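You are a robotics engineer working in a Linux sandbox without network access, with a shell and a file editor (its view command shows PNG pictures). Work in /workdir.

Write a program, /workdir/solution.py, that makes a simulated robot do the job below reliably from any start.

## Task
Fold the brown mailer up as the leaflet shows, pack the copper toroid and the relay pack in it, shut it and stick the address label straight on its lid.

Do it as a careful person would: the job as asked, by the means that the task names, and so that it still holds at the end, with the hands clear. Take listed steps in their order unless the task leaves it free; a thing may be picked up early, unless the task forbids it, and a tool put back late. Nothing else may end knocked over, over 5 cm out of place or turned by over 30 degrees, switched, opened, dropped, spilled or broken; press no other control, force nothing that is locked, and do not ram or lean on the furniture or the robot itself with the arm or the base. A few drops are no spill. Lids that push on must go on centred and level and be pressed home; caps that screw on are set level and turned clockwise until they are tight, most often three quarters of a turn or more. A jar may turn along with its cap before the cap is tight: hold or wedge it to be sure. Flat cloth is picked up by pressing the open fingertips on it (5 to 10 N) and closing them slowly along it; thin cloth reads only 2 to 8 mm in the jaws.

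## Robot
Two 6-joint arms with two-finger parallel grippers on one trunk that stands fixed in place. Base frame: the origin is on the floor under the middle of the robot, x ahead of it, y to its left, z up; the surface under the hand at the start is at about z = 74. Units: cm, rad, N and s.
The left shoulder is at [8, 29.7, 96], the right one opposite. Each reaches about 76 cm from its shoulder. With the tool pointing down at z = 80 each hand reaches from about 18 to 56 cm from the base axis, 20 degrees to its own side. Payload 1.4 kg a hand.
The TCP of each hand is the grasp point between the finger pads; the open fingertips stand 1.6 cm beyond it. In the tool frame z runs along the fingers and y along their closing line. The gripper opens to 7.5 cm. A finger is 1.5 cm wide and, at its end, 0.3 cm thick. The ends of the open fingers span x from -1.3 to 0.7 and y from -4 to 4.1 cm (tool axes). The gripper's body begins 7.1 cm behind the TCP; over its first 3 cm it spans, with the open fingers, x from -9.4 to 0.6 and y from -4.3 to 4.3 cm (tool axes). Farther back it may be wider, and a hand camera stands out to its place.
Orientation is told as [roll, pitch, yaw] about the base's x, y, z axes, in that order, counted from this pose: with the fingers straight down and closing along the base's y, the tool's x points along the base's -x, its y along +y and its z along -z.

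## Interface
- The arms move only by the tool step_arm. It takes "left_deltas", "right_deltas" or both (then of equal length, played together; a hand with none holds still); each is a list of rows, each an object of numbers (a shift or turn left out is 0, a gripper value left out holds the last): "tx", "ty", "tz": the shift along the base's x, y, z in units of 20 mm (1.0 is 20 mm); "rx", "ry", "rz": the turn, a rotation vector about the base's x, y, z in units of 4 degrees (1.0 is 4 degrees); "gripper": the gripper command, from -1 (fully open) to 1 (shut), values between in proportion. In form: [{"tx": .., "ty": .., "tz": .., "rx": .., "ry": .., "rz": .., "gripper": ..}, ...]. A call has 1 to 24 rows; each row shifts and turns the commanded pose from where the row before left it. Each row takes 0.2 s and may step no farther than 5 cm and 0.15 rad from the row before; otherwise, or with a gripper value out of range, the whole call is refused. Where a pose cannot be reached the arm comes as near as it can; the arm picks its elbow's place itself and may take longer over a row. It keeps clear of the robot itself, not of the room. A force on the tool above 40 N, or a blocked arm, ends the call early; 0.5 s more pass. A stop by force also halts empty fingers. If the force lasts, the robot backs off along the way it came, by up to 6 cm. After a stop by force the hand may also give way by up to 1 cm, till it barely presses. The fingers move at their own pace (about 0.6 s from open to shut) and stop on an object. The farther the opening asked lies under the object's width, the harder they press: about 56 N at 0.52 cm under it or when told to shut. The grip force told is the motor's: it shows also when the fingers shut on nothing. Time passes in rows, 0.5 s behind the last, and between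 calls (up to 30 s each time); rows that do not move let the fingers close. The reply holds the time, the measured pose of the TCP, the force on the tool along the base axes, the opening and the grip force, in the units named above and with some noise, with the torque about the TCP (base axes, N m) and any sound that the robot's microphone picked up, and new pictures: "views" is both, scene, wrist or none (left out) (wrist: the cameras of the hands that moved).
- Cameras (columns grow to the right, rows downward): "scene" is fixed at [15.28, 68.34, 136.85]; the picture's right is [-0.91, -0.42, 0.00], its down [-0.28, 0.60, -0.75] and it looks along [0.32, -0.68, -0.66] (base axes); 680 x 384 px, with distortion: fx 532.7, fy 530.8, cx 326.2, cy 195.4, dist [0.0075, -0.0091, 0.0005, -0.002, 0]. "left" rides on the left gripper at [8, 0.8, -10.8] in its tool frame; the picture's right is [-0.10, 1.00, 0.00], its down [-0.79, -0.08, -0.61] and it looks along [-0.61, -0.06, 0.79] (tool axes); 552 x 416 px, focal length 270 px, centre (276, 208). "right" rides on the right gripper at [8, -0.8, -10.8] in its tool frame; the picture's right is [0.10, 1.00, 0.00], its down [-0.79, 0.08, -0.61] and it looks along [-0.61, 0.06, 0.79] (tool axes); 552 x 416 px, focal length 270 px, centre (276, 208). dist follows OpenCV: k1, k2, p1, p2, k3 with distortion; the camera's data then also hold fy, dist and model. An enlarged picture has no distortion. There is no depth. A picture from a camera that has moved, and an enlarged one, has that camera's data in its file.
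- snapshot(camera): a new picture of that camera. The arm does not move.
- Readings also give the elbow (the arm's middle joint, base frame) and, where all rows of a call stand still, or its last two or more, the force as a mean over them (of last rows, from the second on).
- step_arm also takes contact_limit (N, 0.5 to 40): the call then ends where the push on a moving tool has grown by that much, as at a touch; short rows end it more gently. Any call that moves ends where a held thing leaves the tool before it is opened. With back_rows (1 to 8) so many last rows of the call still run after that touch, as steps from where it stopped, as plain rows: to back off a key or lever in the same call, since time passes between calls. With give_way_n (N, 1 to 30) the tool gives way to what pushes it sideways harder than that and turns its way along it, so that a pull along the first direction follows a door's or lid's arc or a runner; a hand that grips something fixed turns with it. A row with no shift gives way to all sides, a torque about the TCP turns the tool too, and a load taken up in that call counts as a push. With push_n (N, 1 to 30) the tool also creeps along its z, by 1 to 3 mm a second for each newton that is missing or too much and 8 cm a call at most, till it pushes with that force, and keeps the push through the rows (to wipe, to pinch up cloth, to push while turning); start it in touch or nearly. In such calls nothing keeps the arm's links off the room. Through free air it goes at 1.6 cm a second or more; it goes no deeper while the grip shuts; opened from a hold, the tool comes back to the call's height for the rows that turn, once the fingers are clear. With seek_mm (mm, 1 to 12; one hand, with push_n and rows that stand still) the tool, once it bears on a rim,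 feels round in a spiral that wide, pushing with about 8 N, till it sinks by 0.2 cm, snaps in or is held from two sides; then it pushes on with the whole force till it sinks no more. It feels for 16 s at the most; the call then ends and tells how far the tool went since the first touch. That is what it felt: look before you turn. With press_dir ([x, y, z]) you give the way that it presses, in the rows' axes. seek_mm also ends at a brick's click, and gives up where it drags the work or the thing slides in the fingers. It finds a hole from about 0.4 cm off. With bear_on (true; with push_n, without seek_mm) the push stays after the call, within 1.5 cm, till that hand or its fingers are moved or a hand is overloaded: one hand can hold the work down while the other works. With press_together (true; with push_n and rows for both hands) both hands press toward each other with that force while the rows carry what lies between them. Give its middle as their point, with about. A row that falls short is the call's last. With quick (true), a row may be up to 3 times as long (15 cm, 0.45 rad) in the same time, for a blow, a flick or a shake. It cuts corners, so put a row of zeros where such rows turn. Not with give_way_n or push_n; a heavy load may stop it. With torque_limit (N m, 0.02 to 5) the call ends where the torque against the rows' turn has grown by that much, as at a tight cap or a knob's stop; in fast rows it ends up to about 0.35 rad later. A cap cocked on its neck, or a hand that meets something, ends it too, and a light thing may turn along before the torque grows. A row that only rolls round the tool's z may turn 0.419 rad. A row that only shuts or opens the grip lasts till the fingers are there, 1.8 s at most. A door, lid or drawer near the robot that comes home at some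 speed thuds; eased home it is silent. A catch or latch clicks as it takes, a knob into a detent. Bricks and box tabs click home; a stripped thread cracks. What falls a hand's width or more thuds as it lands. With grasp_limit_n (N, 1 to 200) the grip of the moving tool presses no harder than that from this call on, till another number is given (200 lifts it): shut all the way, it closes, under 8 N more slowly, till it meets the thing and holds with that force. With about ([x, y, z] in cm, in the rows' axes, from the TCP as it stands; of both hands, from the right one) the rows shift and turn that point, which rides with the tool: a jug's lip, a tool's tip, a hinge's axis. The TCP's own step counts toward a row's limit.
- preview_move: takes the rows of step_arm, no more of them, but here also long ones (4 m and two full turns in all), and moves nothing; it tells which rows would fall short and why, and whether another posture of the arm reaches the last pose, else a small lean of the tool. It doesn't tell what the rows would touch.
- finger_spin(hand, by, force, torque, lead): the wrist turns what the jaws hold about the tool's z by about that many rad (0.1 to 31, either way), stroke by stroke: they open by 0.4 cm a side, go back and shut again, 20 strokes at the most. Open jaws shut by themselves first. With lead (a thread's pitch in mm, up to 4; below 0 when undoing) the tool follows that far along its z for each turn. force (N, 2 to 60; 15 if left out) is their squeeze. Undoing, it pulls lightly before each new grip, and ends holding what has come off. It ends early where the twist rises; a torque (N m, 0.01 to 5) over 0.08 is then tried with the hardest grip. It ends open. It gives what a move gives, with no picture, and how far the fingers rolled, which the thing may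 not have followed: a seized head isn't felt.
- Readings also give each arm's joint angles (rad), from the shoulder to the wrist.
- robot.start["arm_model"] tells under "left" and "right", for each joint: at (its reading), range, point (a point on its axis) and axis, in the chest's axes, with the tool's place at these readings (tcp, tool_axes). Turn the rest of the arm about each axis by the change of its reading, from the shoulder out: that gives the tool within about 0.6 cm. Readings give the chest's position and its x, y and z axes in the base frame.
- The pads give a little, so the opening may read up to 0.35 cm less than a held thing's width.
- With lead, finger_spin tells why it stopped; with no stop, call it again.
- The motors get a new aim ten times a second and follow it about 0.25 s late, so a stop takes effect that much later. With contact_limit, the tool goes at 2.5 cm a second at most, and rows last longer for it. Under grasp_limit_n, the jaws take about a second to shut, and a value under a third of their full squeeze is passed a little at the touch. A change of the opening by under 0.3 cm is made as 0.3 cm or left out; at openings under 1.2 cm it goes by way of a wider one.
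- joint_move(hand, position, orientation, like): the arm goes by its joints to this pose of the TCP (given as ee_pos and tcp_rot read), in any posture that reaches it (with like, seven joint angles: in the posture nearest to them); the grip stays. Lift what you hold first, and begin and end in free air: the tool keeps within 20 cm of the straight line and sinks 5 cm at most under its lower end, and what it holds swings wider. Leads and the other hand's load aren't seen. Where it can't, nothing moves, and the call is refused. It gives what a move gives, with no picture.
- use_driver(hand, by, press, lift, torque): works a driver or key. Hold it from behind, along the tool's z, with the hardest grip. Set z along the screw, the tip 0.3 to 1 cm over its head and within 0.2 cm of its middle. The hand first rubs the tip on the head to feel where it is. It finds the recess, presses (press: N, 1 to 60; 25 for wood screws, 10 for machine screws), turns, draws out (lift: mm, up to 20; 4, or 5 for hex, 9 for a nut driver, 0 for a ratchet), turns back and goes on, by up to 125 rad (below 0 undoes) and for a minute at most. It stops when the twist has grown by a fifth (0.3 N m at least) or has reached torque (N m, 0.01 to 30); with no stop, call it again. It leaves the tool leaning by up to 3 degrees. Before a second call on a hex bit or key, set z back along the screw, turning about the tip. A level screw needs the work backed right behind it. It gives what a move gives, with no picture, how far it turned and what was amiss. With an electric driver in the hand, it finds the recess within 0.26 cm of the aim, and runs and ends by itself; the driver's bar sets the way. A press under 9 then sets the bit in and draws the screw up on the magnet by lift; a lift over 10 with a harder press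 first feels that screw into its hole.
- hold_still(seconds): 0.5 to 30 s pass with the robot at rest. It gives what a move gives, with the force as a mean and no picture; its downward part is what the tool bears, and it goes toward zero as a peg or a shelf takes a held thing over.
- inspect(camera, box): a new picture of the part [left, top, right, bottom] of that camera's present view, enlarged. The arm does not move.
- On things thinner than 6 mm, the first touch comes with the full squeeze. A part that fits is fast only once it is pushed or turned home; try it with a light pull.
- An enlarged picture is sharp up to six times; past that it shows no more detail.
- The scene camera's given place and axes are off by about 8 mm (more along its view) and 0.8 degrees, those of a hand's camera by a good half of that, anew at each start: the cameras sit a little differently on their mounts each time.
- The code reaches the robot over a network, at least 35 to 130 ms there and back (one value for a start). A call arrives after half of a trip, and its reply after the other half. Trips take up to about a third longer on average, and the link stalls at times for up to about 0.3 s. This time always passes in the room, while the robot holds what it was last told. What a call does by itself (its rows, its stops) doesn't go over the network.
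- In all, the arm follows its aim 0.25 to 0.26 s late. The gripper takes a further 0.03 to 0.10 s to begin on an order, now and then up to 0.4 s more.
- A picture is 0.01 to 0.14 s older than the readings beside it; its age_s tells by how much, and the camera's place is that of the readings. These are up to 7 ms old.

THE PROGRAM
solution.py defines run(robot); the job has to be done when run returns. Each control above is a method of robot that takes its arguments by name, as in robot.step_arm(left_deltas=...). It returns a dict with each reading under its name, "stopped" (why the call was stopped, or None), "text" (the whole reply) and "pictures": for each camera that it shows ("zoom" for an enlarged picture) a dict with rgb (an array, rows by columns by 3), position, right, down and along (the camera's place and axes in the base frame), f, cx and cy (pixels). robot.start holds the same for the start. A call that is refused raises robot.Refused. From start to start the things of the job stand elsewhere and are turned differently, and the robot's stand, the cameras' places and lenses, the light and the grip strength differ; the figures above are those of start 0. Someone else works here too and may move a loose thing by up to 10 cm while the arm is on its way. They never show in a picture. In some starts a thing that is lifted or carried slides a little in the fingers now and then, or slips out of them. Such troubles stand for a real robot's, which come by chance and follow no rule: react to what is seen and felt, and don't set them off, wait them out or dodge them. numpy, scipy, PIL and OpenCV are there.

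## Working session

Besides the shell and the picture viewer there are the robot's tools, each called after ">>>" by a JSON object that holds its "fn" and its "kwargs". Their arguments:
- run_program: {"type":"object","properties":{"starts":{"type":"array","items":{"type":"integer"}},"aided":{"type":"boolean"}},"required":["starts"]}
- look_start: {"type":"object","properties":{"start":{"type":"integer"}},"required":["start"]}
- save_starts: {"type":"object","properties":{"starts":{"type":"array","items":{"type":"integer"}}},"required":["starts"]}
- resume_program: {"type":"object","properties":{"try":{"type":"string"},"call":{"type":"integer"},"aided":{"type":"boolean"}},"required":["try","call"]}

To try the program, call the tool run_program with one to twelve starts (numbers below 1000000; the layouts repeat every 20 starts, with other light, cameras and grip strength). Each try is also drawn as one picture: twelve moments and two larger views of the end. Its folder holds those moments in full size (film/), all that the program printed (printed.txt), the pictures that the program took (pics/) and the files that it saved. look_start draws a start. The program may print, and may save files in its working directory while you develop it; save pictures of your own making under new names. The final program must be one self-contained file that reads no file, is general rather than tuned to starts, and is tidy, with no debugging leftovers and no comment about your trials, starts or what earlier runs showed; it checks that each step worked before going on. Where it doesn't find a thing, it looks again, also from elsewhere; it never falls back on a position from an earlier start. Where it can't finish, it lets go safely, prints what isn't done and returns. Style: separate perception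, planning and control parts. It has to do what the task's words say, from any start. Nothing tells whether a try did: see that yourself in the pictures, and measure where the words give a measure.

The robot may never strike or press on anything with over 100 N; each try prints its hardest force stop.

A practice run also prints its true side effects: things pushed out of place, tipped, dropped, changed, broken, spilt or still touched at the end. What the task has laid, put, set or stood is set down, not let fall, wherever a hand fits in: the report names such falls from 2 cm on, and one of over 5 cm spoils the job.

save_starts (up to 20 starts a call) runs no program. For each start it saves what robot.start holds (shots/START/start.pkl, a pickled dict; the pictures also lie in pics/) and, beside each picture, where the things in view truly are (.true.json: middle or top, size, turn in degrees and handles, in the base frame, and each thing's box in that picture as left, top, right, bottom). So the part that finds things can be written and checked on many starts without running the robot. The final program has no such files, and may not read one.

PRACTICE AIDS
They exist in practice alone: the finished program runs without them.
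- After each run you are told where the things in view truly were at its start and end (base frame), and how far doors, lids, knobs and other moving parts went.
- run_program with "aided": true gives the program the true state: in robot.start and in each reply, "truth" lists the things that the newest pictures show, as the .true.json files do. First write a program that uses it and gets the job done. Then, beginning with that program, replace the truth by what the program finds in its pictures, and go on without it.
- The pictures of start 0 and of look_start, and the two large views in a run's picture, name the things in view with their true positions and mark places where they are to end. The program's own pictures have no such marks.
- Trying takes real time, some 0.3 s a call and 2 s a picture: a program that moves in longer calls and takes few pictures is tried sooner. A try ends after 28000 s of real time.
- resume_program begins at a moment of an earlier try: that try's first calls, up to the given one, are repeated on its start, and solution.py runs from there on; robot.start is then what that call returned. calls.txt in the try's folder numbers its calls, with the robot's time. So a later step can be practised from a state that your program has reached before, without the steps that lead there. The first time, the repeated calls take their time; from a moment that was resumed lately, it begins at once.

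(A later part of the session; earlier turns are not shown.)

```bash
cd /workdir && cat src/32_routes.py src/35_strokes.py
```

```text
def rest_pose(hand, height=94.0):
    """A place for a hand that has nothing to do."""
    side = -SIDES[hand]
    return pose((36, 30 * side, height), aimed(Z - 0.2 * X, -X + 0.3 * side * Y))


def sweep(room, start, end, stride, turn):
    """Tool poses of both hands on the way between two sets of joint angles, in steps of a given size."""
    poses = lambda share: {hand: room.kinematics[hand].chain(start[hand] + share * (end[hand] - start[hand]))[0]
                           for hand in HANDS}
    coarse = [poses(share) for share in np.linspace(0, 1, 5)]
    steps = np.array([gap(a[hand], b[hand]) for a, b in zip(coarse, coarse[1:]) for hand in HANDS]) / [stride, turn]
    count = max(1, math.ceil(4 * steps.max()))
    return [poses((i + 1) / count) for i in range(count)]


def lifted(room, hand, tool, height):
    """Joint angles with the fingertips at least so high, as nearly over the given pose as the arm can."""
    rise = max(0.0, height - apply(tool, [0, 0, TIP])[2])
    inward = unit((room.kinematics[hand].points[0] - tool[:3, 3]) * [1, 1, 0])
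    tilts = [turn_about(tool[:3, 3], np.cross(Z, inward) * rad(tilt)) @ tool for tilt in (0, 10, 20, 30, 40)]
    postures = room.postures(hand, [raised(option, rise) for option in tilts])
    return postures.q[np.argmax(postures.margin > rad(4))]


def plan_route(room, now, targets, widths, card):
    """Joint angles for both hands from their present poses to the targets, clear of everything."""
    goals = {**now, **targets}
    start, end = ({hand: room.postures(hand, tools[hand]).q for hand in HANDS} for tools in (now, goals))
    rests = {hand: room.postures(hand, rest_pose(hand)).q for hand in HANDS}
    top = max([card[:, 2].max()] + [TABLE_Z + 2]) + 2.5

    def candidates():
        yield [start, end]
        for height in (top, top + 4, top + 9):
            up, over = ({hand: lifted(room, hand, tools[hand], height) if hand in targets else start[hand]
                         for hand in HANDS} for tools in (now, goals))
            yield [start, up, end]
            yield [start, over, end]
            yield [start, up, over, end]
            for hand in targets if len(targets) == 2 else ():
                yield [start, up, {**up, hand: over[hand]}, over, end]
            yield [start, up, {**up, **{hand: rests[hand] for hand in targets}}, over, end]

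    def leeways(tools):
        postures = {hand: room.postures(hand, [stage[hand] for stage in tools], widths[hand]) for hand in HANDS}
        apart = clearance(postures["left"].centres, postures["right"].centres, postures["left"].radii)
        return np.array([room.leeway(hand, postures[hand], card) for hand in targets] + [apart - 0.5])

    needed = np.minimum(leeways([now, goals]).min(1) - 0.15, 1.5)
    best = (-np.inf, None)
    for route in candidates():
        tools = [stage for a, b in zip(route, route[1:]) for stage in sweep(room, a, b, 2.0, 0.15)]
        spare = (leeways(tools).min(1) - needed).min()
        if spare >= 0:
            return route
        best = max(best, (spare, route), key=lambda pair: pair[0])
    if best[0] < -1.0:
        raise Trouble("no clear way for the hands")
    return best[1]


def standing_card(frame, states, without=()):
    """Points of the panels that stand clear of the table, for each of these sets of hinge angles."""
    points = np.vstack([mailer_points(angles, [name for name in PANEL_NAMES if name not in without]) for angles in states])
    return apply(frame, points[points[:, 2] > 0.6])


def choose_hold(room, hand, frame, holds, stroke, states):
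    """The first of these holds that leaves room for the other hand's stroke and for the panels it moves, or None."""
    tools, touched = np.array([hold.tool for hold in holds]), holds[0].touched
    level = [{**state, "tilt": 0.0} for state in states]
    postures = room.postures(hand, frame @ np.stack([tools, [hold.approach for hold in holds]], 1), holds[0].width)
    fit = room.leeway(hand, postures, standing_card(frame, [level[0], level[-1]], touched)).min(1) > 0.6
    fit &= room.leeway(hand, room.postures(hand, frame @ tools), standing_card(frame, level, touched)) > 0.6
    fit &= room.leeway(hand, room.postures(hand, frame @ tilted(max(state.get("tilt", 0) for state in states)) @ tools)) > 0.6
    worker = room.commanded(OTHER[hand], [step.within(frame) for step in stroke])
    for index in np.flatnonzero(fit):
        if clearance(postures.centres[index, :, None], worker.centres, worker.radii).min() > ARM_GAP:
            pushing = room.commanded(hand, [Step(holds[index].tool, force=holds[index].force).within(frame)])
            if room.body_leeway(hand, pushing).min() > 0.4 and clearance(pushing.centres, worker.centres, worker.radii).min() > ARM_GAP:
                return holds[index]
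    return None
# ---------------------------------------------------------------- planning: strokes, in the mailer's frame

OPEN = 7.5
CREASE_MOMENT = 0.7  # N cm, for each cm of crease
PRESS = 20.0  # N: with which a hand holds the blank down
FACE_SLOPE = rad(8)  # of the fingers' outer faces


class Step:
    """One row's aim for one hand: the tool's pose, the opening, and a force to push with at a point of the tool."""

    def __init__(self, target, width=None, force=None, at=(0, 0, TIP)):
        self.target, self.width, self.force, self.at = target, width, force, at

    def within(self, frame):
        return Step(frame @ self.target, self.width, None if self.force is None else frame[:3, :3] @ self.force, self.at)


def raised(tool, height):
    return pose(height * Z) @ tool


class Edge:
    """A spot on the outer edge of a panel that lies on the table, and the arc on which it rises."""

    def __init__(self, name, spot):
        _, point, self.axis, _ = PANELS[name]
        self.name, self.out = name, np.cross(Z, self.axis)
        self.moment = CREASE_MOMENT * np.ptp(PANELS[name][3] @ self.axis)
        self.length = (vec(*spot, 0) - point) @ self.out
        self.hinge = vec(*spot, CARD / 2) - self.length * self.out

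    def direction(self, angle):
        return self.out * math.cos(angle) + Z * math.sin(angle)


class Pinch:
    """Raises a flat panel with one hand: one open finger stands on its parent, the other is shut on its edge,
    and the hand rolls over the standing finger."""

    PRESS = 23.0

    def __init__(self, edge, hand, side, slant, roll):
        self.edge, self.hand, self.roll = edge, hand, rad(roll)
        upright = aimed(Z + side * math.tan(rad(slant)), side)
        outer, self.middle = np.sign(upright[:, 1] @ edge.out) * Y, vec(0.45 * np.sign(slant), 0, TIP)
        self.catching, self.standing = self.middle + 3.73 * outer, self.middle - 3.8 * outer
        self.axes = rot(-edge.axis * (CARD + 0.03) / OPEN) @ upright
        self.stroke = [Step(raised(self.start(0), 2.5))] + self.rolling(self.start(0), np.linspace(0, self.roll, 3), self.PRESS)

    def start(self, angle, tilt=0.0):
        """The tool's pose with both fingertips down, for a panel that stands at this angle."""
        spot = self.edge.hinge * [1, 1, 0] + self.edge.out * (self.edge.length * math.cos(angle) + 0.3)
        level = placed(self.axes, spot, self.catching)
        return turn_about(apply(level, self.middle), self.edge.axis * tilt) @ level

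    def rolling(self, start, rolls, press):
        return [Step(turn_about(apply(start, self.standing), self.edge.axis * roll) @ start, 0, -Z * press, self.standing)
                for roll in rolls]

    def fits(self, room, frame, card):
        return room.allows(self.hand, [step.within(frame) for step in self.stroke], card)


class Press:
    """Holds the mailer down with the shut fingertips."""

    def __init__(self, axes, point, force=PRESS, width=0.0, touched=()):
        lowest = tip_corner(axes, -Z) * [1, abs(axes[2, 1]) > 0.05, 1]
        self.tool, self.force, self.width, self.touched = placed(axes, point, lowest), -Z * force, width, touched
        self.approach = raised(self.tool, 2)

    def taking(self):
        return [Step(raised(self.tool, 1))] + touch_down(self.tool, -self.force[2])

    def loosening(self):
        return []

    def leaving(self):
        return [Step(self.tool, force=-Z * press) for press in (5, 0)] + [Step(raised(self.tool, z)) for z in (0.5, 1.5, 3)]


def presses(hand, points, frame, height=CARD, force=PRESS, touched=()):
    """Ways for one hand to press on one of these points, the more upright ones first."""
    side = frame[:3, :3].T @ Y * -SIDES[hand]
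    near = frame[:3, :3].T @ -X
    leans = [(15, 15), (25, 0), (25, 25), (5, 30), (25, -15), (38, 0), (35, 25), (15, 40), (38, -20), (48, 0), (45, 30),
             (54, 0), (54, 25)]
    axes = [aimed(Z + side * math.tan(rad(out)) + near * math.tan(rad(back)),
                  near * math.cos(rad(turn)) + side * math.sin(rad(turn))) for out, back in leans for turn in (45, 0, 90)]
    return [Press(a, vec(*point, height), force, 0.0, touched) for point in points for a in axes]


class Grip:
    """Holds the mailer by the faces of a panel."""

    width = 5.0

    def __init__(self, tool, touched, first, force=5, reach_in=5.0):
        """`first` is the pose in which the panel is taken."""
        self.tool, self.touched, self.first, self.force, self.reach_in = tool, touched, first, -Z * force, reach_in
        self.approach = self.first @ pose(-reach_in * Z)

    def taking(self):
        return ([Step(blend(self.approach, self.first, share)) for share in (0.2, 0.5, 0.76, 1, 1)]
                + [Step(self.first, 0)] * 4 + self.setting())

    def setting(self):
        return [Step(blend(self.first, self.tool, share), force=self.force) for share in np.linspace(0.2, 1, 5)]

    def loosening(self):
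        return [Step(self.tool, 0, self.force * 0.3)] + [Step(self.tool, self.width)] * 2

    def leaving(self):
        return [Step(self.tool @ pose(-Z * self.reach_in * k)) for k in (0.2, 0.6, 1)]


class FrontGrip(Grip):
    """Holds the mailer by its front wall, and sets that wall upright."""

    def __init__(self, hand, angles, along, slant, height=2.8, width=5.0):
        side, self.width = SIDES[hand] * X, width
        flat = placed(aimed(-Y + side * math.tan(rad(slant)), side), vec(0, -HALF_WIDTH - height, CARD / 2) + along * side, (0, 0, TIP))
        upright, first = (panel_poses({"front": wall})["front"] @ flat for wall in (rad(89), angles["front"]))
        super().__init__(upright, ("front",), first, 9)

    def lifting(self, tilts):
        """Steps that tilt the mailer about its back edge by so many degrees."""
        return [Step(tilted(rad(tilt)) @ self.tool) for tilt in tilts]


def front_grips(hand, angles):
    return [FrontGrip(hand, angles, along, slant) for slant in (28, 38) for along in (4.4, 3.2)]


class Fold:
    """Folds a raised panel right over with the flat of the shut fingers while the other hand holds the blank."""

    DEPTH = 1.4

    def __init__(self, edge, hand, side, slant, lean, anchors):
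        """The fingers slant to one side, and lean outward, by so many degrees."""
        self.edge, self.hand, self.anchors, self.hold = edge, hand, anchors, None
        self.axes = aimed(Z + edge.out * math.tan(rad(lean)) + side * math.tan(rad(slant)), side)
        self.face = rad(90 - lean) + FACE_SLOPE
        self.corner = tip_corner(self.axes, -edge.out - Z)
        self.stroke = [Step(self.tool(a, self.DEPTH, beyond)) for a, beyond in zip(rad([25, 65, 110, 178]), (1, 0, 0, 0))]

    def tool(self, angle, depth=0.0, beyond=0.0):
        """The tool's pose with the panel's edge lying on the finger, `depth` above its tip."""
        edge = self.edge
        tip = (edge.hinge + edge.length * edge.direction(angle) - depth * edge.direction(max(angle, self.face))
               - CARD / 2 * edge.direction(angle + math.pi / 2))
        return placed(self.axes, tip + beyond * edge.out, self.corner)

    def fits(self, room, frame, card):
        """Whether both hands have room with the mailer in this frame; chooses the holding hand's pose."""
        if not room.allows(self.hand, [step.within(frame) for step in self.stroke], card):
            return False
        holder, name = OTHER[self.hand], self.edge.name
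        swept = [{name: angle} for angle in rad([45, 70, 90, 110, 135, 160])]
        self.hold = choose_hold(room, holder, frame, presses(holder, self.anchors, frame), self.stroke, swept)
        return self.hold is not None


class Drag:
    """Slides the blank with both hands' shut fingertips pressed on it."""

    PRESS = 9.0

    def __init__(self, spots, start, goal):
        self.spots, self.start, self.goal, self.holds = spots, start, goal, {}

    def tool(self, hand, hold, share):
        """A hand's pose in the base frame, some share of the way."""
        spot = vec(*self.spots[hand], CARD)
        return pose(apply(blend(self.start, self.goal, share), spot) - apply(self.start, spot)) @ hold

    def fits(self, room, card):
        """Whether both hands have room all the way, with these points of the mailer standing; chooses their poses."""
        shares, centres = (0, 0.5, 1), {}
        for hand in HANDS:
            holds = self.start @ np.array([hold.tool for hold in presses(hand, [self.spots[hand]], self.start)])
            fit = np.all([room.leeway(hand, room.postures(hand, self.tool(hand, holds, share)),
                                      apply(blend(self.start, self.goal, share), card)) > 0.8 for share in shares], 0)
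            for hold in holds[fit]:
                pushing = room.commanded(hand, [Step(self.tool(hand, hold, share), force=-Z * self.PRESS) for share in shares])
                if room.body_leeway(hand, pushing).min() > 1.5:
                    self.holds[hand], centres[hand] = hold, pushing.centres
                    break
            else:
                return False
        return clearance(centres["left"], centres["right"], pushing.radii).min() > ARM_GAP + 1


class Carry:
    """Slides the mailer by a grip on its front wall."""

    def __init__(self, hand, grip, start, goal):
        self.hand, self.grip, self.start, self.goal = hand, grip, start, goal

    def fits(self, room, angles):
        for share in (0, 0.5, 1):
            frame = blend(self.start, self.goal, share)
            stroke = [Step(frame @ tool, self.grip.width) for tool in (self.grip.approach, self.grip.first)]
            if not room.allows(self.hand, stroke, standing_card(frame, [angles], self.grip.touched)):
                return False
        return True


def drags(start, goal, angles):
    """The ways to slide the blank from one place to another."""
    pairs = [((-u, v), (u, v)) for u, v in ((11, 0), (11, 3), (7, 8), (10.5, 7), (6, 14), (10, 14.5), (17, 0))]
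    pairs += [((0, a), (0, b)) for a, b in ((-3, 14), (-8, 8))]
    return [Drag(dict(zip(hands, pair)), start, goal) for pair in pairs if all(lies_flat(spot, angles) for spot in pair)
            for hands in (HANDS, HANDS[::-1])]


def pinches(name):
    """The ways to raise a flat panel, the preferred ones first."""
    if name in ("tuck", "front"):
        return [Pinch(Edge(name, (3.5 * s, 24.02 if name == "tuck" else -10.2)), hand, s * X, slant, roll)
                for roll in (33, 26) for slant in (0, 8, 15) for hand, s in SIDES.items()]
    if name == "back":
        return [Pinch(Edge(name, (9.9 * s, 9.87)), hand, s * X, slant, roll)
                for roll in (33, 26) for slant in (0, 8, 15) for hand, s in SIDES.items()]


def folds(name):
    """The ways to fold a raised panel over, the preferred ones first."""
    if name == "tuck":
        return [Fold(Edge(name, (3.2 * s, 24.02)), hand, s * X, slant, lean, [(-4 * s, 12.8), (-5.5 * s, 12.8)])
                for lean in (0, -8, -18) for slant in (12, 22, 30) for hand, s in SIDES.items()]
    if name == "front":
        return [Fold(Edge(name, (5.5 * s, -10.2)), hand, s * X, slant, lean, [(-2 * s, 2.6), (-4 * s, 2.6)])
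                for lean in (0, -10) for slant in (12, 22, 30) for hand, s in SIDES.items()]
    hand = name.split()[0]
    s = SIDES[hand]
    return [Fold(Edge(name, (12.44 * s, 15.2)), hand, -Y, slant, 5, [(-2 * s, 12), (-5 * s, 11.5)]) for slant in (12, 22, 32)]


def touch_down(tool, press, at=(0, 0, TIP)):
    """Steps that bring the fingertips down on a spot and press."""
    return [Step(raised(tool, z)) for z in (0.5, 0.15)] + [Step(tool, force=-Z * press * k, at=at) for k in (0.3, 0.65, 1, 1)]
```

```bash
cd /workdir && cat exp/dev.py exp/skills.py exp/e60.py an23.py an10.py last.sh
```

```text
import pickle,time,os
np.set_printoptions(precision=2,suppress=True,linewidth=200)
def down(p,yaw=0,pitch=0,roll=0):
    return pose(p,rot(Z*rad(yaw))@rot(Y*rad(pitch))@rot(X*rad(roll))@TOOL_DOWN)
class Spy:
    """counts calls, keeps the newest truth"""
    def __init__(s,robot,n=0): s.r=robot; s.n=n; s.start=robot.start; s.Refused=robot.Refused; s.truth={}; s.eat(robot.start)
    def eat(s,r):
        s.fresh={t['name'].replace('brown mailer ',''):t for t in (r.get('truth') or [])}; s.truth.update(s.fresh)
    def __getattr__(s,name):
        def f(**k):
            s.n+=1; r=getattr(s.r,name)(**k); s.eat(r)
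            if 'left_ee_pos' in r and name!='snapshot':
                open('log.txt','a').write('%d %.1f %s '%(s.n,r['time'],''.join(h[0]+str(len(k[h+'_deltas'])) for h in HANDS if h+'_deltas' in k) or name)+' | '.join('%s w%.2f f%s'%(r[h+'_ee_pos'],r[h+'_grip_width'],r[h+'_wrist_force']) for h in HANDS)+'\n')
            for l in r['text'].split('\n'):
                if name not in('inspect','snapshot') and l.strip() and not l.startswith(('time','left_','right_','chest','truth','picture','stops so far','left joints','right joints')): print('   [%d] %s'%(s.n,l[:260]))
            return r
        return f
def state_of(rig):
    return dict(n=rig.robot.n,mean=rig.belief.mean,cov=rig.belief.cov,start=rig.first,arms={h:{k:v for k,v in a.__dict__.items() if k not in('belief','kinematics')} for h,a in rig.arms.items()},extra=getattr(rig,'extra',{}))
def checkpoint(rig,name):
    pickle.dump(state_of(rig),open(name+'.pkl','wb')); print('CHECKPOINT',name,'call',rig.robot.n)
def make_rig(robot,path=None):
    if path is None:
        rig=Rig(Spy(robot)); rig.first={k:v for k,v in robot.start.items()}; return rig
    st=pickle.load(open('/workdir/runs/'+path+'.pkl','rb')); spy=Spy(robot,st['n']); spy.start=st['start']
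    rig=Rig(spy); rig.first=st['start']; rig.belief.mean=st['mean']; rig.belief.cov=st['cov']; rig.extra=st['extra']
    for h,a in rig.arms.items(): a.__dict__.update(st['arms'][h])
    return rig
def overlay(rig,p,name):
    im=cv2.cvtColor(p.rgb,cv2.COLOR_RGB2BGR).copy(); poses=OUTLINE.placed(rig.belief)[0]
    for t,(_,_,_,c) in zip(poses,PANELS.values()):
        cv2.polylines(im,[(p.project(apply(t,c))*16).astype('i4')],True,(0,255,0),1,cv2.LINE_AA,4)
    cv2.imwrite(name+'.png',im)
def true_box(rig):
    m=rig.robot.truth['brown mailer']; return pose(m['centre'][:2]+[74],rot(Z*rad(m['yaw'])))
SHOT=[0]
def shot(rig,tag='',at=(0,3,3),r=17,hands=()):
    if 'sc' not in rig.__dict__: rig.sc=rig.wrap_picture(rig.first['pictures']['scene'],'scene')
    c=apply(rig.belief.box,at); u=rig.sc.project(c); w=r*rig.sc.f/np.linalg.norm(c-rig.sc.pose[:3,3]); S=rig.sc.size
    p=rig.picture('scene',[max(0,u[0]-w*1.4),max(0,u[1]-w*.8),min(S[0],u[0]+w*1.4),min(S[1],u[1]+w*.8)])
    SHOT[0]+=1; cv2.imwrite('s%02d_%s.png'%(SHOT[0],tag),p.rgb[...,::-1]); fr=dict(rig.robot.fresh)
    for h in hands:
        q=rig.picture(h); cv2.imwrite('s%02d_%s_%s.png'%(SHOT[0],tag,h),q.rgb[...,::-1]); fr.update(rig.robot.fresh)
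    m=fr.get('brown mailer',{}); ab=lambda n:''.join(w[0] for w in n.split()) if n not in('lid',) else n
    print(SHOT[0],tag,m.get('centre'),m.get('yaw'),m.get('tilt'),' '.join('%s=%d'%(ab(n),t['now']) for n,t in sorted(fr.items()) if 'now' in t and abs(t['now'])>.6))
    return p
def terr(rig,h):
    a=rig.arms[h]; return np.r_[a.tool[:3,3]-a.goal[:3,3],deg(rotvec(a.tool[:3,:3]@a.goal[:3,:3].T))]
def calibrate_dev(rig):
    m=rig.robot.truth['brown mailer']; c=np.array(m['centre']); rig.belief.set_flat(c,rad(m['yaw']),.1)
    rig.go(left=down([32,40,96]),right=down([32,-40,96]))
    for h,s in SIDES.items():
        arm=rig.arms[h]; rig.go(**{h:down([36,-s*30,92])})
        p=rig.picture(h,[166,135,386,235]); mt=find_fingertips(p,arm.nominal_mount); print(h,'mount shift',(mt@inv(arm.nominal_mount))[:3,3]); arm.mount=mt
        for d,yaw,pitch,roll in [([5,-10,14],0,0,0),([3,-4,10],50,-25,0),([0,0,10],-20,-25,20),([0,-4,9],30,0,-25),([3,-9,8],80,-10,0),([3,0,8],0,-20,0)]:
            rig.go(**{h:down(c+[d[0],s*d[1],d[2]],s*yaw,pitch,s*roll)},rest=2); rig.belief.hand_moved(h)
            e=terr(rig,h); p=rig.picture(h); t0=arm.tool; n=fit_mailer(rig.belief,[p]); print(h,n,'track',e,'innov',arm.tool[:3,3]-t0[:3,3],deg(gap(arm.tool,t0)[1]).round(2))
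        overlay(rig,p,'cal_'+h); rig.go(**{h:down([32,-s*35,94])})
    p=rig.picture('scene'); print('scene',fit_mailer(rig.belief,[p],(10,6,4,3,3))); overlay(rig,p,'cal_scene'); print(rig.belief.mean[rig.belief.part['box']])

def tp(rig,p,yaw=0,pitch=0,roll=0,at=(0,0,TIP),M=None):
    """tool pose with its point `at` on box-frame point p; yaw 0 = camera toward the front wall; pitch<0: points toward -x_tool side; """
    M=rig.belief.box if M is None else M
    R=M[:3,:3]@rot(Z*rad(90))@down(0,yaw,pitch,roll)[:3,:3]
    return pose(apply(M,p)-R@np.array(at,float),R)
def tipin(rig,h,at=(0,0,TIP),M=None):
    return apply(inv(rig.belief.box if M is None else M)@rig.arms[h].tool,at)

def peek(rig,at=(0,0,2),r=12):
    """true angles only"""
    if 'sc' not in rig.__dict__: rig.sc=rig.wrap_picture(rig.first['pictures']['scene'],'scene')
    c=apply(rig.belief.box,at); u=rig.sc.project(c); w=r*rig.sc.f/np.linalg.norm(c-rig.sc.pose[:3,3]); S=rig.sc.size
    rig.robot.inspect(camera='scene',box=[int(v) for v in (max(0,u[0]-w*1.4),max(0,u[1]-w*.8),min(S[0],u[0]+w*1.4),min(S[1],u[1]+w*.8))])
    return {n:t['now'] for n,t in rig.robot.fresh.items() if 'now' in t}
AL=lambda n:n.replace(' wall top',' top').replace(' lid wing',' wing').replace(' wall','').replace(' flap','')
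AB=lambda n:''.join(w[0] for w in n.replace('wing','g').split()) if ' ' in n else n
class Dev(Bench):
    cheat=True
    def look(s,*hands,tag='look'):
        rig=s.rig; pics=[]; fr={}
        for h in hands:
            rig.belief.hand_moved(h); pics.append(rig.picture(h)); fr.update(rig.robot.fresh)
        SHOT[0]+=1
        pickle.dump(dict(pics=[{k:v for k,v in p.__dict__.items() if k not in('smooth','warmth')} for p in pics],mean=rig.belief.mean,cov=rig.belief.cov,truth=fr),open('k%02d_%s.pkl'%(SHOT[0],tag),'wb'))
        T={AL(n):t['now'] for n,t in fr.items() if 'now' in t}
        if s.cheat:
            m=fr.get('brown mailer'); i=rig.belief.part['box']; b=rig.belief.mean[i]
            if m and (np.linalg.norm(b[:2]-m['centre'][:2])>.6 or abs(wrap(b[5]-rad(m['yaw'])))>rad(3)):
                print('   CHEAT box',b[:2],deg(b[5]).round(1)); rig.belief.mean[i[[0,1,5]]]=[*m['centre'][:2],rad(m['yaw'])]
            for n,v in T.items():
                if n in HINGES and abs(v-deg(rig.belief.angles[n]))>1: rig.belief.expect(n,v,1)
        n=fit_mailer(rig.belief,pics,(20,12,8,5,3,3))
        for p in pics: overlay(rig,p,'s%02d_%s_%s'%(SHOT[0],tag,p.source))
        m=fr.get('brown mailer',{}); b=rig.belief.mean[rig.belief.part['box']]; A=rig.belief.angles
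        print(SHOT[0],tag,'n',n,'box %.2f %.2f %.1f'%(b[0],b[1],deg(b[5])),'true',m.get('centre'),m.get('yaw'),m.get('tilt'),' '.join('%s=%d/%d'%(AB(n),v,deg(A.get(n,9))) for n,v in sorted(T.items()) if abs(v)>.6 or abs(A.get(n,9))>.02),'t',rig.reply['time'])
        return n
    def truth(s,tag='',at=(0,3,3),r=17,hands=()):
        rig=s.rig; shot(rig,tag,at,r,hands); T={AL(n):t['now'] for n,t in rig.robot.fresh.items() if 'now' in t}
        for n,v in T.items():
            if n in HINGES and abs(v-deg(rig.belief.angles[n]))>1: rig.belief.expect(n,v,1)
        return T
    def note(s,tag,plan,frame):
        if not hasattr(plan,'edge'): return s.truth(tag)
        T={AL(n):v for n,v in peek(s.rig,plan.edge.hinge,7).items()}
        print('  ',tag,plan.edge.name,plan.hand,'true',T.get(plan.edge.name),'w',s.arms[plan.hand].opening,'roll',deg(getattr(plan,'roll',0)).round(),'up',-plan.axes[:,2], 'hold',None if getattr(plan,'hold',None) is None else apply(plan.hold.tool,[0,0,TIP]))
def moved(b,x,y,yaw): b.drag(pose((x,y,74),rot(Z*rad(yaw))))
def raise_(b,name):
    for _ in range(5):
        if b.belief.angles[name]>rad(16): return
        b.pinch(b.choose(pinches(name),name))
def run(robot):
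    rig=make_rig(robot,'098_start14/tuck'); b=Dev(rig); A=lambda:rig.belief.angles
    b.push(b.choose(tuck_leads(A()),'tuck')); b.truth('led'); checkpoint(rig,'led')
from an10 import *
def load(cp):
    st=pickle.load(open('runs/'+cp+'.pkl','rb')); room.belief.mean=st['mean']; return room.belief.box, room.belief.angles
from an7 import *
def why(plan,F):
    s=plan; frame=F
    stages = s.stages[:1] + [a.toward(b, share) for a, b in zip(s.stages, s.stages[1:]) for share in (0.5, 1)]
    stroke=[s.step(x) for x in stages]+[Step(s.drawn_back(x),x.width) for x in (s.stages[0],s.returns[-1])]
    P=room.postures(s.hand,[frame@x.target for x in stroke],[x.width for x in stroke])
    print(s.hand,'margin',deg(P.margin).min().round(),'lee %.1f'%room.leeway(s.hand,P).min(),'cmd %.1f'%room.body_leeway(s.hand,room.commanded(s.hand,[x.within(F) for x in stroke])).min(),end=' ')
    g=[]
    for st_,x in zip(stages,stroke):
        p=room.postures(s.hand,F@x.target,x.width); best=(9,)
        for n in PANEL_NAMES:
            c=apply(F,mailer_points(s.angles(st_),[n])); c=c[c[:,2]>74.6]
            if len(c):
                d=cKDTree(c).query(p.centres)[0]-p.radii
                if n in s.touched: d[:FINGER_BALLS]=9
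                best=min(best,(round(d.min(),1),n,int(d.argmin())))
        g.append(best)
    k=np.argmin([b[0] for b in g]); print([float(b[0]) for b in g],g[k][1:],'fits',plan.fits(room,F,None))
A={n:0. for n in HINGES}; A.update(front=rad(80),back=rad(80)); F=pose((35.5,-1.4,74),rot(Z*rad(-97)))
if __name__=='__main__':
    print(FINGER_BALLS,len(HAND_BALLS))
    for p in ear_pushes('right back ear',A): why(p,F)
def whyhold(s,frame):
    stages = s.stages[:1] + [a.toward(b, share) for a, b in zip(s.stages, s.stages[1:]) for share in (0.5, 1)]
    stroke=[s.step(x) for x in stages]+[Step(s.drawn_back(x),x.width) for x in (s.stages[0],s.returns[-1])]
    states=[{**s.angles(x),'tilt':0} for x in stages]; hand=OTHER[s.hand]
    worker = room.commanded(s.hand, [step.within(frame) for step in stroke])
    for h in s.holds(frame)[:6]:
        p=room.postures(hand, frame @ np.array([h.tool, h.approach]), h.width); best=(9,)
        for n in PANEL_NAMES:
            if n in h.touched: continue
            c=apply(frame,np.vstack([mailer_points(a,[n]) for a in states])); c=c[c[:,2]>74.6]
            if len(c):
                d=(cKDTree(c).query(p.centres)[0]-p.radii).min(0); best=min(best,(round(float(d.min()),1),n,int(d.argmin())))
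        print('     hold q',deg(p.q[0]).round(),'lee',room.leeway(hand,p).round(1),best,'arm %.1f'%clearance(p.centres[:,None],worker.centres,worker.radii).min())
d=$(ls -d runs/* | tail -1); echo $d; cut -c1-${1:-260} $d/printed.txt
```

```bash
cd /workdir && cat src/20_belief.py; ls runs/100_start14 runs/098_start14; cat runs/100_start14/printed.txt | cut -c1-250
```

```text
# ---------------------------------------------------------------- perception: cameras and estimation


class Picture:
    """An undistorted picture with its pinhole model and the pose that the robot reads for it."""

    def __init__(self, data, source):
        self.source = source
        self.f, self.centre = data["f"], vec(data["cx"] - 0.5, data["cy"] - 0.5)
        self.rgb = np.ascontiguousarray(data["rgb"])
        if np.any(data.get("dist", 0)):
            matrix = lambda fy: np.array([[self.f, 0, self.centre[0]], [0, fy, self.centre[1]], [0, 0, 1]])
            self.rgb = cv2.undistort(self.rgb, matrix(data["fy"]), np.array(data["dist"]), None, matrix(self.f))
        axes = np.array([data["right"], data["down"], data["along"]]).T
        self.read = pose(data["position"], Rotation.from_matrix(axes).as_matrix())
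        self.pose = self.read
        self.size = vec(*self.rgb.shape[1::-1])
        self.smooth = cv2.GaussianBlur(self.rgb.astype(np.float32), (0, 0), 0.7) + 4
        self.warmth = 1 - self.smooth[..., 2] / self.smooth[..., 0]

    def project(self, points):
        local = apply(inv(self.pose), points)
        return local[..., :2] / np.maximum(local[..., 2:], 1e-3) * self.f + self.centre

    def rays(self, pixels):
        flat = (np.asarray(pixels, float) - self.centre) / self.f
        return np.concatenate([flat, np.ones_like(flat[..., :1])], -1) @ self.pose[:3, :3].T

    def on_level(self, pixels, height):
        """Where the rays of these pixels meet a level plane."""
        rays = self.rays(pixels)
        return self.pose[:3, 3] + rays * (height - self.pose[2, 3]) / rays[..., 2:]

    def gradients(self, points, normals):
        """How the pixel of each point moves along its normal as the point moves in the room."""
        local = apply(inv(self.pose), points)
        along = -np.sum(normals * local[:, :2], 1) / local[:, 2]
        return (np.c_[normals, along] * self.f / local[:, 2:]) @ self.pose[:3, :3].T


def sample(image, pixels, border=0.0):
    pixels = pixels.astype(np.float32)
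    return cv2.remap(image, pixels[..., 0], pixels[..., 1], cv2.INTER_LINEAR, borderValue=[border] * 3)


def twisted(t, twist):
    """A pose shifted, and turned about its own origin, along the base's axes."""
    return pose(t[:3, 3] + twist[:3], rot(twist[3:]) @ t[:3, :3])


def gravity_torques(tool, points, axes):
    """Rough torque (N m) that the links' weight puts on each joint."""
    centres = [points[0], (points[1] + points[2]) / 2, (points[2] + points[3]) / 2, points[4], points[5],
               apply(tool, [-4.4, 0, -10])]
    weights = vec(0, 1.4, 1.0, 0.45, 0.4, 0.7) * 0.0981
    return vec(*[np.cross(weights[j:] @ (np.array(centres[j:]) - points[j]), -Z) @ axes[j] for j in range(6)])


def error_basis(kinematics, q, drive):
    """Twists of the true tool against the read one, a column for each unknown of unit variance:
    joint offsets, the tool's seat, sag, play (drive: each joint's last direction) and the arm's footing."""
    tool, points, axes = kinematics.chain(q)
    joints = np.vstack([np.cross(axes, tool[:3, 3] - points).T, axes.T]) * rad(1)
    seat = np.kron(np.diag([0.4, rad(1.5)]), tool[:3, :3])
    sag = joints * gravity_torques(tool, points, axes) * vec(0, 0.1, 0.1, 1, 1, 0)
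    shift = np.eye(6, 3) * 0.3
    lean = np.vstack([np.cross(np.eye(3), tool[:3, 3] - points[0]).T, np.eye(3)]) * rad(0.6)
    return np.hstack([joints * 1.5, seat, sag[:, 1:5], joints * drive * 0.15, shift, lean])


class Belief:
    """Gaussian estimate of both arms' errors, the scene camera's error and the mailer's state."""

    SIZES = {"left": 28, "right": 28, "left jitter": 6, "right jitter": 6, "scene": 6, "box": 6,
             "hinges": len(HINGES)}
    JITTER = np.r_[[0.06] * 3, [rad(0.17)] * 3]

    def __init__(self):
        ends = np.cumsum(list(self.SIZES.values()))
        self.part = {name: np.arange(end - size, end) for (name, size), end in zip(self.SIZES.items(), ends)}
        self.mean = np.zeros(ends[-1])
        self.cov = np.eye(ends[-1])
        self.reset("scene", 0, np.r_[[0.9] * 3, [rad(0.8)] * 3])
        for hand in HANDS:
            self.hand_moved(hand)

    def reset(self, part, mean, sigma):
        index = self.part[part] if isinstance(part, str) else np.atleast_1d(part)
        self.mean[index] = mean
        self.cov[index, :] = self.cov[:, index] = 0
        self.cov[index, index] = np.square(sigma)

    def loosen(self, part, sigma):
        index = self.part[part] if isinstance(part, str) else np.atleast_1d(part)
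        self.cov[index, index] += np.square(sigma)

    def hand_moved(self, hand):
        self.reset(hand + " jitter", 0, self.JITTER)

    def hinge(self, name):
        return self.part["hinges"][HINGES.index(name)]

    def set_flat(self, position, yaw, sigma):
        self.reset("box", np.r_[position[:2], TABLE_Z, 0, 0, yaw], [sigma, sigma, 0.02, 1e-3, 1e-3, sigma / 15])
        self.reset("hinges", 0, 2e-3)

    def expect(self, name, angle, sigma):
        self.reset(self.hinge(name), rad(angle), rad(sigma))

    @property
    def box(self):
        state = self.mean[self.part["box"]]
        return pose(state[:3], rot(np.r_[state[3:5], 0]) @ rot(Z * state[5]))

    @property
    def angles(self):
        return dict(zip(HINGES, self.mean[self.part["hinges"]]))

    def arm_error(self, hand, basis):
        return basis @ self.mean[self.part[hand]] + self.mean[self.part[hand + " jitter"]]

    def place_camera(self, picture):
        """Sets the picture's true pose; returns its twist's Jacobian and the point that it turns about."""
        jacobian = np.zeros((6, len(self.mean)))
        if picture.source == "scene":
            picture.pose = twisted(picture.read, self.mean[self.part["scene"]])
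            jacobian[:, self.part["scene"]] = np.eye(6)
            return jacobian, picture.pose[:3, 3]
        tool = twisted(picture.tool, self.arm_error(picture.source, picture.basis))
        picture.pose = tool @ picture.mount
        jacobian[:, self.part[picture.source]] = picture.basis
        jacobian[:, self.part[picture.source + " jitter"]] = np.eye(6)
        return jacobian, tool[:3, 3]

    def copy(self):
        other = Belief()
        other.mean, other.cov = self.mean.copy(), self.cov.copy()
        return other


class Outline:
    """Points along the edges of the mailer's panels."""

    def __init__(self, spacing=0.4):
        points, outward, panel = [], [], []
        for index, (_, _, _, corners) in enumerate(PANELS.values()):
            for a, b in zip(corners, np.roll(corners, -1, 0)):
                count = max(1, int(np.linalg.norm(b - a) / spacing))
                points += [a + (b - a) * (i + 0.5) / count for i in range(count)]
                outward += [np.cross(unit(b - a), Z)] * count
                panel += [index] * count
        self.points, self.outward, self.panel = np.array(points), np.array(outward), np.array(panel)
        self.carries = np.zeros((len(PANELS), len(HINGES)))
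        for index, name in enumerate(PANEL_NAMES):
            while name != "base":
                self.carries[index, HINGES.index(name)] = 1
                name = PANELS[name][0]

    @staticmethod
    def first_hit(poses, eye, targets):
        """Share of the way from the eye to each target at which a panel is met first (inf for none)."""
        nearest = np.full(len(targets), np.inf)
        for t, (_, _, _, corners) in zip(poses, PANELS.values()):
            back = inv(t)
            start, way = apply(back, eye), (targets - eye) @ back[:3, :3].T
            share = (CARD / 2 - start[2]) / np.where(np.abs(way[:, 2]) < 1e-9, 1e-9, way[:, 2])
            hit = (share > 0) & inside_polygon(corners, start + share[:, None] * way)
            nearest = np.where(hit, np.minimum(nearest, share), nearest)
        return nearest

    def placed(self, belief):
        box = belief.box
        local = panel_poses(belief.angles)
        poses = np.array([box @ local[name] for name in PANEL_NAMES])
        own = poses[self.panel]
        points = np.einsum("nij,nj->ni", own[:, :3, :3], self.points) + own[:, :3, 3]
        return poses, points, np.einsum("nij,nj->ni", own[:, :3, :3], self.outward), own[:, :3, 2]

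    def jacobian(self, belief, poses, chosen, points, gradients):
        """Rows for residuals with these gradients, over the mailer's part of the state."""
        rows = np.zeros((len(points), len(belief.mean)))
        rows[:, belief.part["box"]] = np.c_[gradients, np.cross(points - poses[0, :3, 3], gradients)]
        for j, name in enumerate(HINGES):
            _, pivot, axis, _ = PANELS[name]
            t = poses[j + 1]
            lever = np.cross(points - apply(t, pivot), gradients) @ (t[:3, :3] @ axis)
            rows[:, belief.hinge(name)] = lever * self.carries[self.panel[chosen], j]
        return rows


OUTLINE = Outline()


def silhouette_matches(picture, poses, points, outward, faces, reach):
    """Pairs the mailer's silhouette with steps from card to a paler ground in the picture."""
    eye = picture.pose[:3, 3]
    pixels = picture.project(points)
    tangents = picture.project(points + 0.05 * np.cross(faces, outward)) - pixels
    normals = tangents[:, ::-1] * [1, -1] / (np.linalg.norm(tangents, axis=1, keepdims=True) + 1e-9)
    normals *= np.sign(np.sum(normals * (picture.project(points + 0.05 * outward) - pixels), 1))[:, None]
    chosen = np.flatnonzero(np.all((pixels > 3) & (pixels < picture.size - 4), 1))
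    scale = picture.f / np.linalg.norm(points - eye, axis=1)
    for beyond in (0.1, 0.5):
        probes = eye + picture.rays(pixels[chosen] + normals[chosen] * beyond * scale[chosen, None])
        chosen = chosen[np.isinf(Outline.first_hit(poses, eye, probes))]
    if len(chosen) < 3:
        return chosen[:0], np.zeros((0, 2)), np.zeros((0, 2))
    pixels, normals = pixels[chosen], normals[chosen]
    steps = np.arange(-reach - 2, reach + 2.1, 0.5)
    lines = pixels[:, None] + normals[:, None] * steps[None, :, None]
    warmth = sample(picture.warmth, lines, np.nan)
    dark = sample(cv2.dilate((picture.smooth.max(2) < 75).astype(np.float32), np.ones((5, 5))), lines, 1.0) > 0
    drop = np.nan_to_num(warmth[:, :-4] - warmth[:, 4:]) * ~(dark[:, :-4] | dark[:, 4:]) * (warmth[:, 4:] < 0.3)
    steps, rows = steps[2:-2], np.arange(len(chosen))
    best = np.clip(np.argmax(drop * np.exp(-0.5 * (steps / reach) ** 2), 1), 2, len(steps) - 3)
    near = np.maximum(np.stack([drop[rows, best + k] for k in range(-2, 3)], 1), 0)
    offsets = steps[best] + 0.5 * (near @ np.arange(-2, 3)) / (near.sum(1) + 1e-9)
    good = (drop[rows, best] > 0.07) & ~dark[:, dark.shape[1] // 2]
    return chosen[good], normals[good], (pixels + normals * offsets[:, None])[good]


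def fit_mailer(belief, pictures, reaches=(30, 20, 12, 8, 5, 3, 3)):
    """Updates the belief from these pictures; returns the number of edge points that agree."""
    prior, precision = belief.mean.copy(), np.linalg.inv(belief.cov)
    for reach in reaches:
        poses, points, outward, faces = OUTLINE.placed(belief)
        rows, misses = [], []
        for picture in pictures:
            camera, pivot = belief.place_camera(picture)
            chosen, normals, targets = silhouette_matches(picture, poses, points, outward, faces, reach)
            gradients = picture.gradients(points[chosen], normals)
            rows.append(OUTLINE.jacobian(belief, poses, chosen, points[chosen], gradients)
                        - np.c_[gradients, np.cross(points[chosen] - pivot, gradients)] @ camera)
            misses.append(np.sum((targets - picture.project(points[chosen])) * normals, 1))
        rows, misses = np.vstack(rows), np.concatenate(misses)
        step, sigma = np.zeros_like(prior), max(reach / 4, 0.8)
        for width in (reach / 2, reach / 4, reach / 5, reach / 5):
            weights = 1 / (1 + ((misses - rows @ step) / width) ** 2) / sigma ** 2
            information = precision + rows.T @ (rows * weights[:, None])
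            step = np.linalg.solve(information, rows.T @ (weights * misses) + precision @ (prior - belief.mean))
        belief.mean = belief.mean + step
    belief.cov = np.linalg.inv(information)
    for picture in pictures:
        belief.place_camera(picture)
    return int(np.sum(np.abs(misses - rows @ step) < 1))


def find_fingertips(picture, mount):
    """The camera's mount, shifted so that the open fingertips lie where the picture shows them."""
    corners = np.array([[0.55, s * 3.87, TIP - 0.02] for s in (-1, 1)])
    picture.pose = mount
    bright = picture.smooth.max(2)
    found = []
    for pixel in picture.project(corners):
        radius = 0.085 * picture.f
        left, top = np.maximum(pixel - radius, 0).astype(int)
        patch = bright[top:int(pixel[1] + radius), left:int(pixel[0] + radius)]
        level = (np.percentile(patch, 3) + np.percentile(patch, 60)) / 2
        _, labels = cv2.connectedComponents((patch < level).astype(np.uint8))
        counts = np.bincount(labels[-1])[1:]
        if not counts.any():
            return None
        rows, columns = np.nonzero(labels == 1 + np.argmax(counts))
        end = rows < rows.min() + 0.005 * picture.f
        found.append(vec(left + columns[end].mean(), top + rows.min() - 0.5))

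    def misses(shift):
        picture.pose = pose(shift) @ mount
        return np.r_[(picture.project(corners) - found).ravel(), shift]

    fit = least_squares(misses, np.zeros(3))
    return pose(fit.x) @ mount if np.linalg.norm(fit.x) < 1.5 and np.abs(fit.fun[:4]).max() < 0.015 * picture.f else None
runs/098_start14:
calls.txt
film
film.png
k01_look.pkl
k02_look.pkl
k05_look.pkl
k07_look.pkl
k08_look.pkl
led.pkl
log.txt
pics
printed.txt
s01_look_right.png
s02_look_left.png
s03_gripped.png
s04_pushed.png
s05_look_left.png
s05_look_right.png
s06_tuck.png
s07_look_right.png
s08_look_left.png
s09_pushed.png
s10_led.png
solution.py
tuck.pkl

runs/100_start14:
calls.txt
film
film.png
k01_look.pkl
k02_look.pkl
led.pkl
log.txt
pics
printed.txt
s01_look_right.png
s02_look_left.png
s03_pushed.png
s04_led.png
solution.py
1 look n 19 box 38.82 -3.15 -98.3 true [39.0, -3.1, 74.1] -98.0 0 back=89/88 lbe=89/89 lt=82/81 lg=88/89 lid=-1/0 rbe=89/89 ri=98/98 ro=89/89 rt=80/80 rg=88/88 tuck=60/59 t 701.0
2 look n 87 box 38.94 -3.18 -97.8 true [39.0, -3.1, 74.1] -98.0 0 back=89/88 front=89/88 lbe=89/89 lg=88/89 lid=-1/0 rbe=89/89 ri=98/98 ro=89/89 rt=80/80 rg=88/89 tuck=60/62 t 705.1
   at [4, 72] lag [-0.04 -0.37  0.32] more [-0.02 -0.19  0.16] {'tuck': 62, 'back': 91, 'lid': 6}
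   at [10, 90] lag [-0.12 -0.97 -0.3 ] more [-0.08 -0.67  0.01] {'tuck': 62, 'back': 91, 'lid': 13}
   at [22, 104] lag [0.85 0.13 1.69] more [ 0.34 -0.61  0.86] {'lid': 3, 'tuck': 60, 'back': 91}
   at [36, 110] lag [ 0.8  -1.71  0.06] more [ 0.74 -1.46  0.89] {'lid': 8, 'tuck': 60, 'back': 91}
   at [50, 110] lag [ 0.32 -1.85 -0.76] more [ 0.9  -2.39  0.51] {'lid': 4, 'tuck': 60, 'back': 91}
   at [60, 110] lag [-0.37 -2.75 -2.33] more [ 0.72 -3.76 -0.66] {'lid': 5, 'tuck': 63, 'back': 91}
   at [72, 106] lag [-1.82 -2.26 -3.83] more [-0.17 -4.42 -2.32] {'lid': 14, 'tuck': 63, 'back': 91}
3 pushed [29.4, -3.0, 74.1] -86.0 0 bw=91 lbe=89 llw=88 lwt=82 lid=14 rbe=89 riw=98 rlw=87 row=89 rwt=80 tf=63
4 led [24.4, 1.0, 74.1] -81.0 0 bw=91 lbe=89 llw=88 lwt=82 lid=9 rbe=89 riw=98 rlw=87 row=89 rwt=80 tf=60
CHECKPOINT led call 425
```

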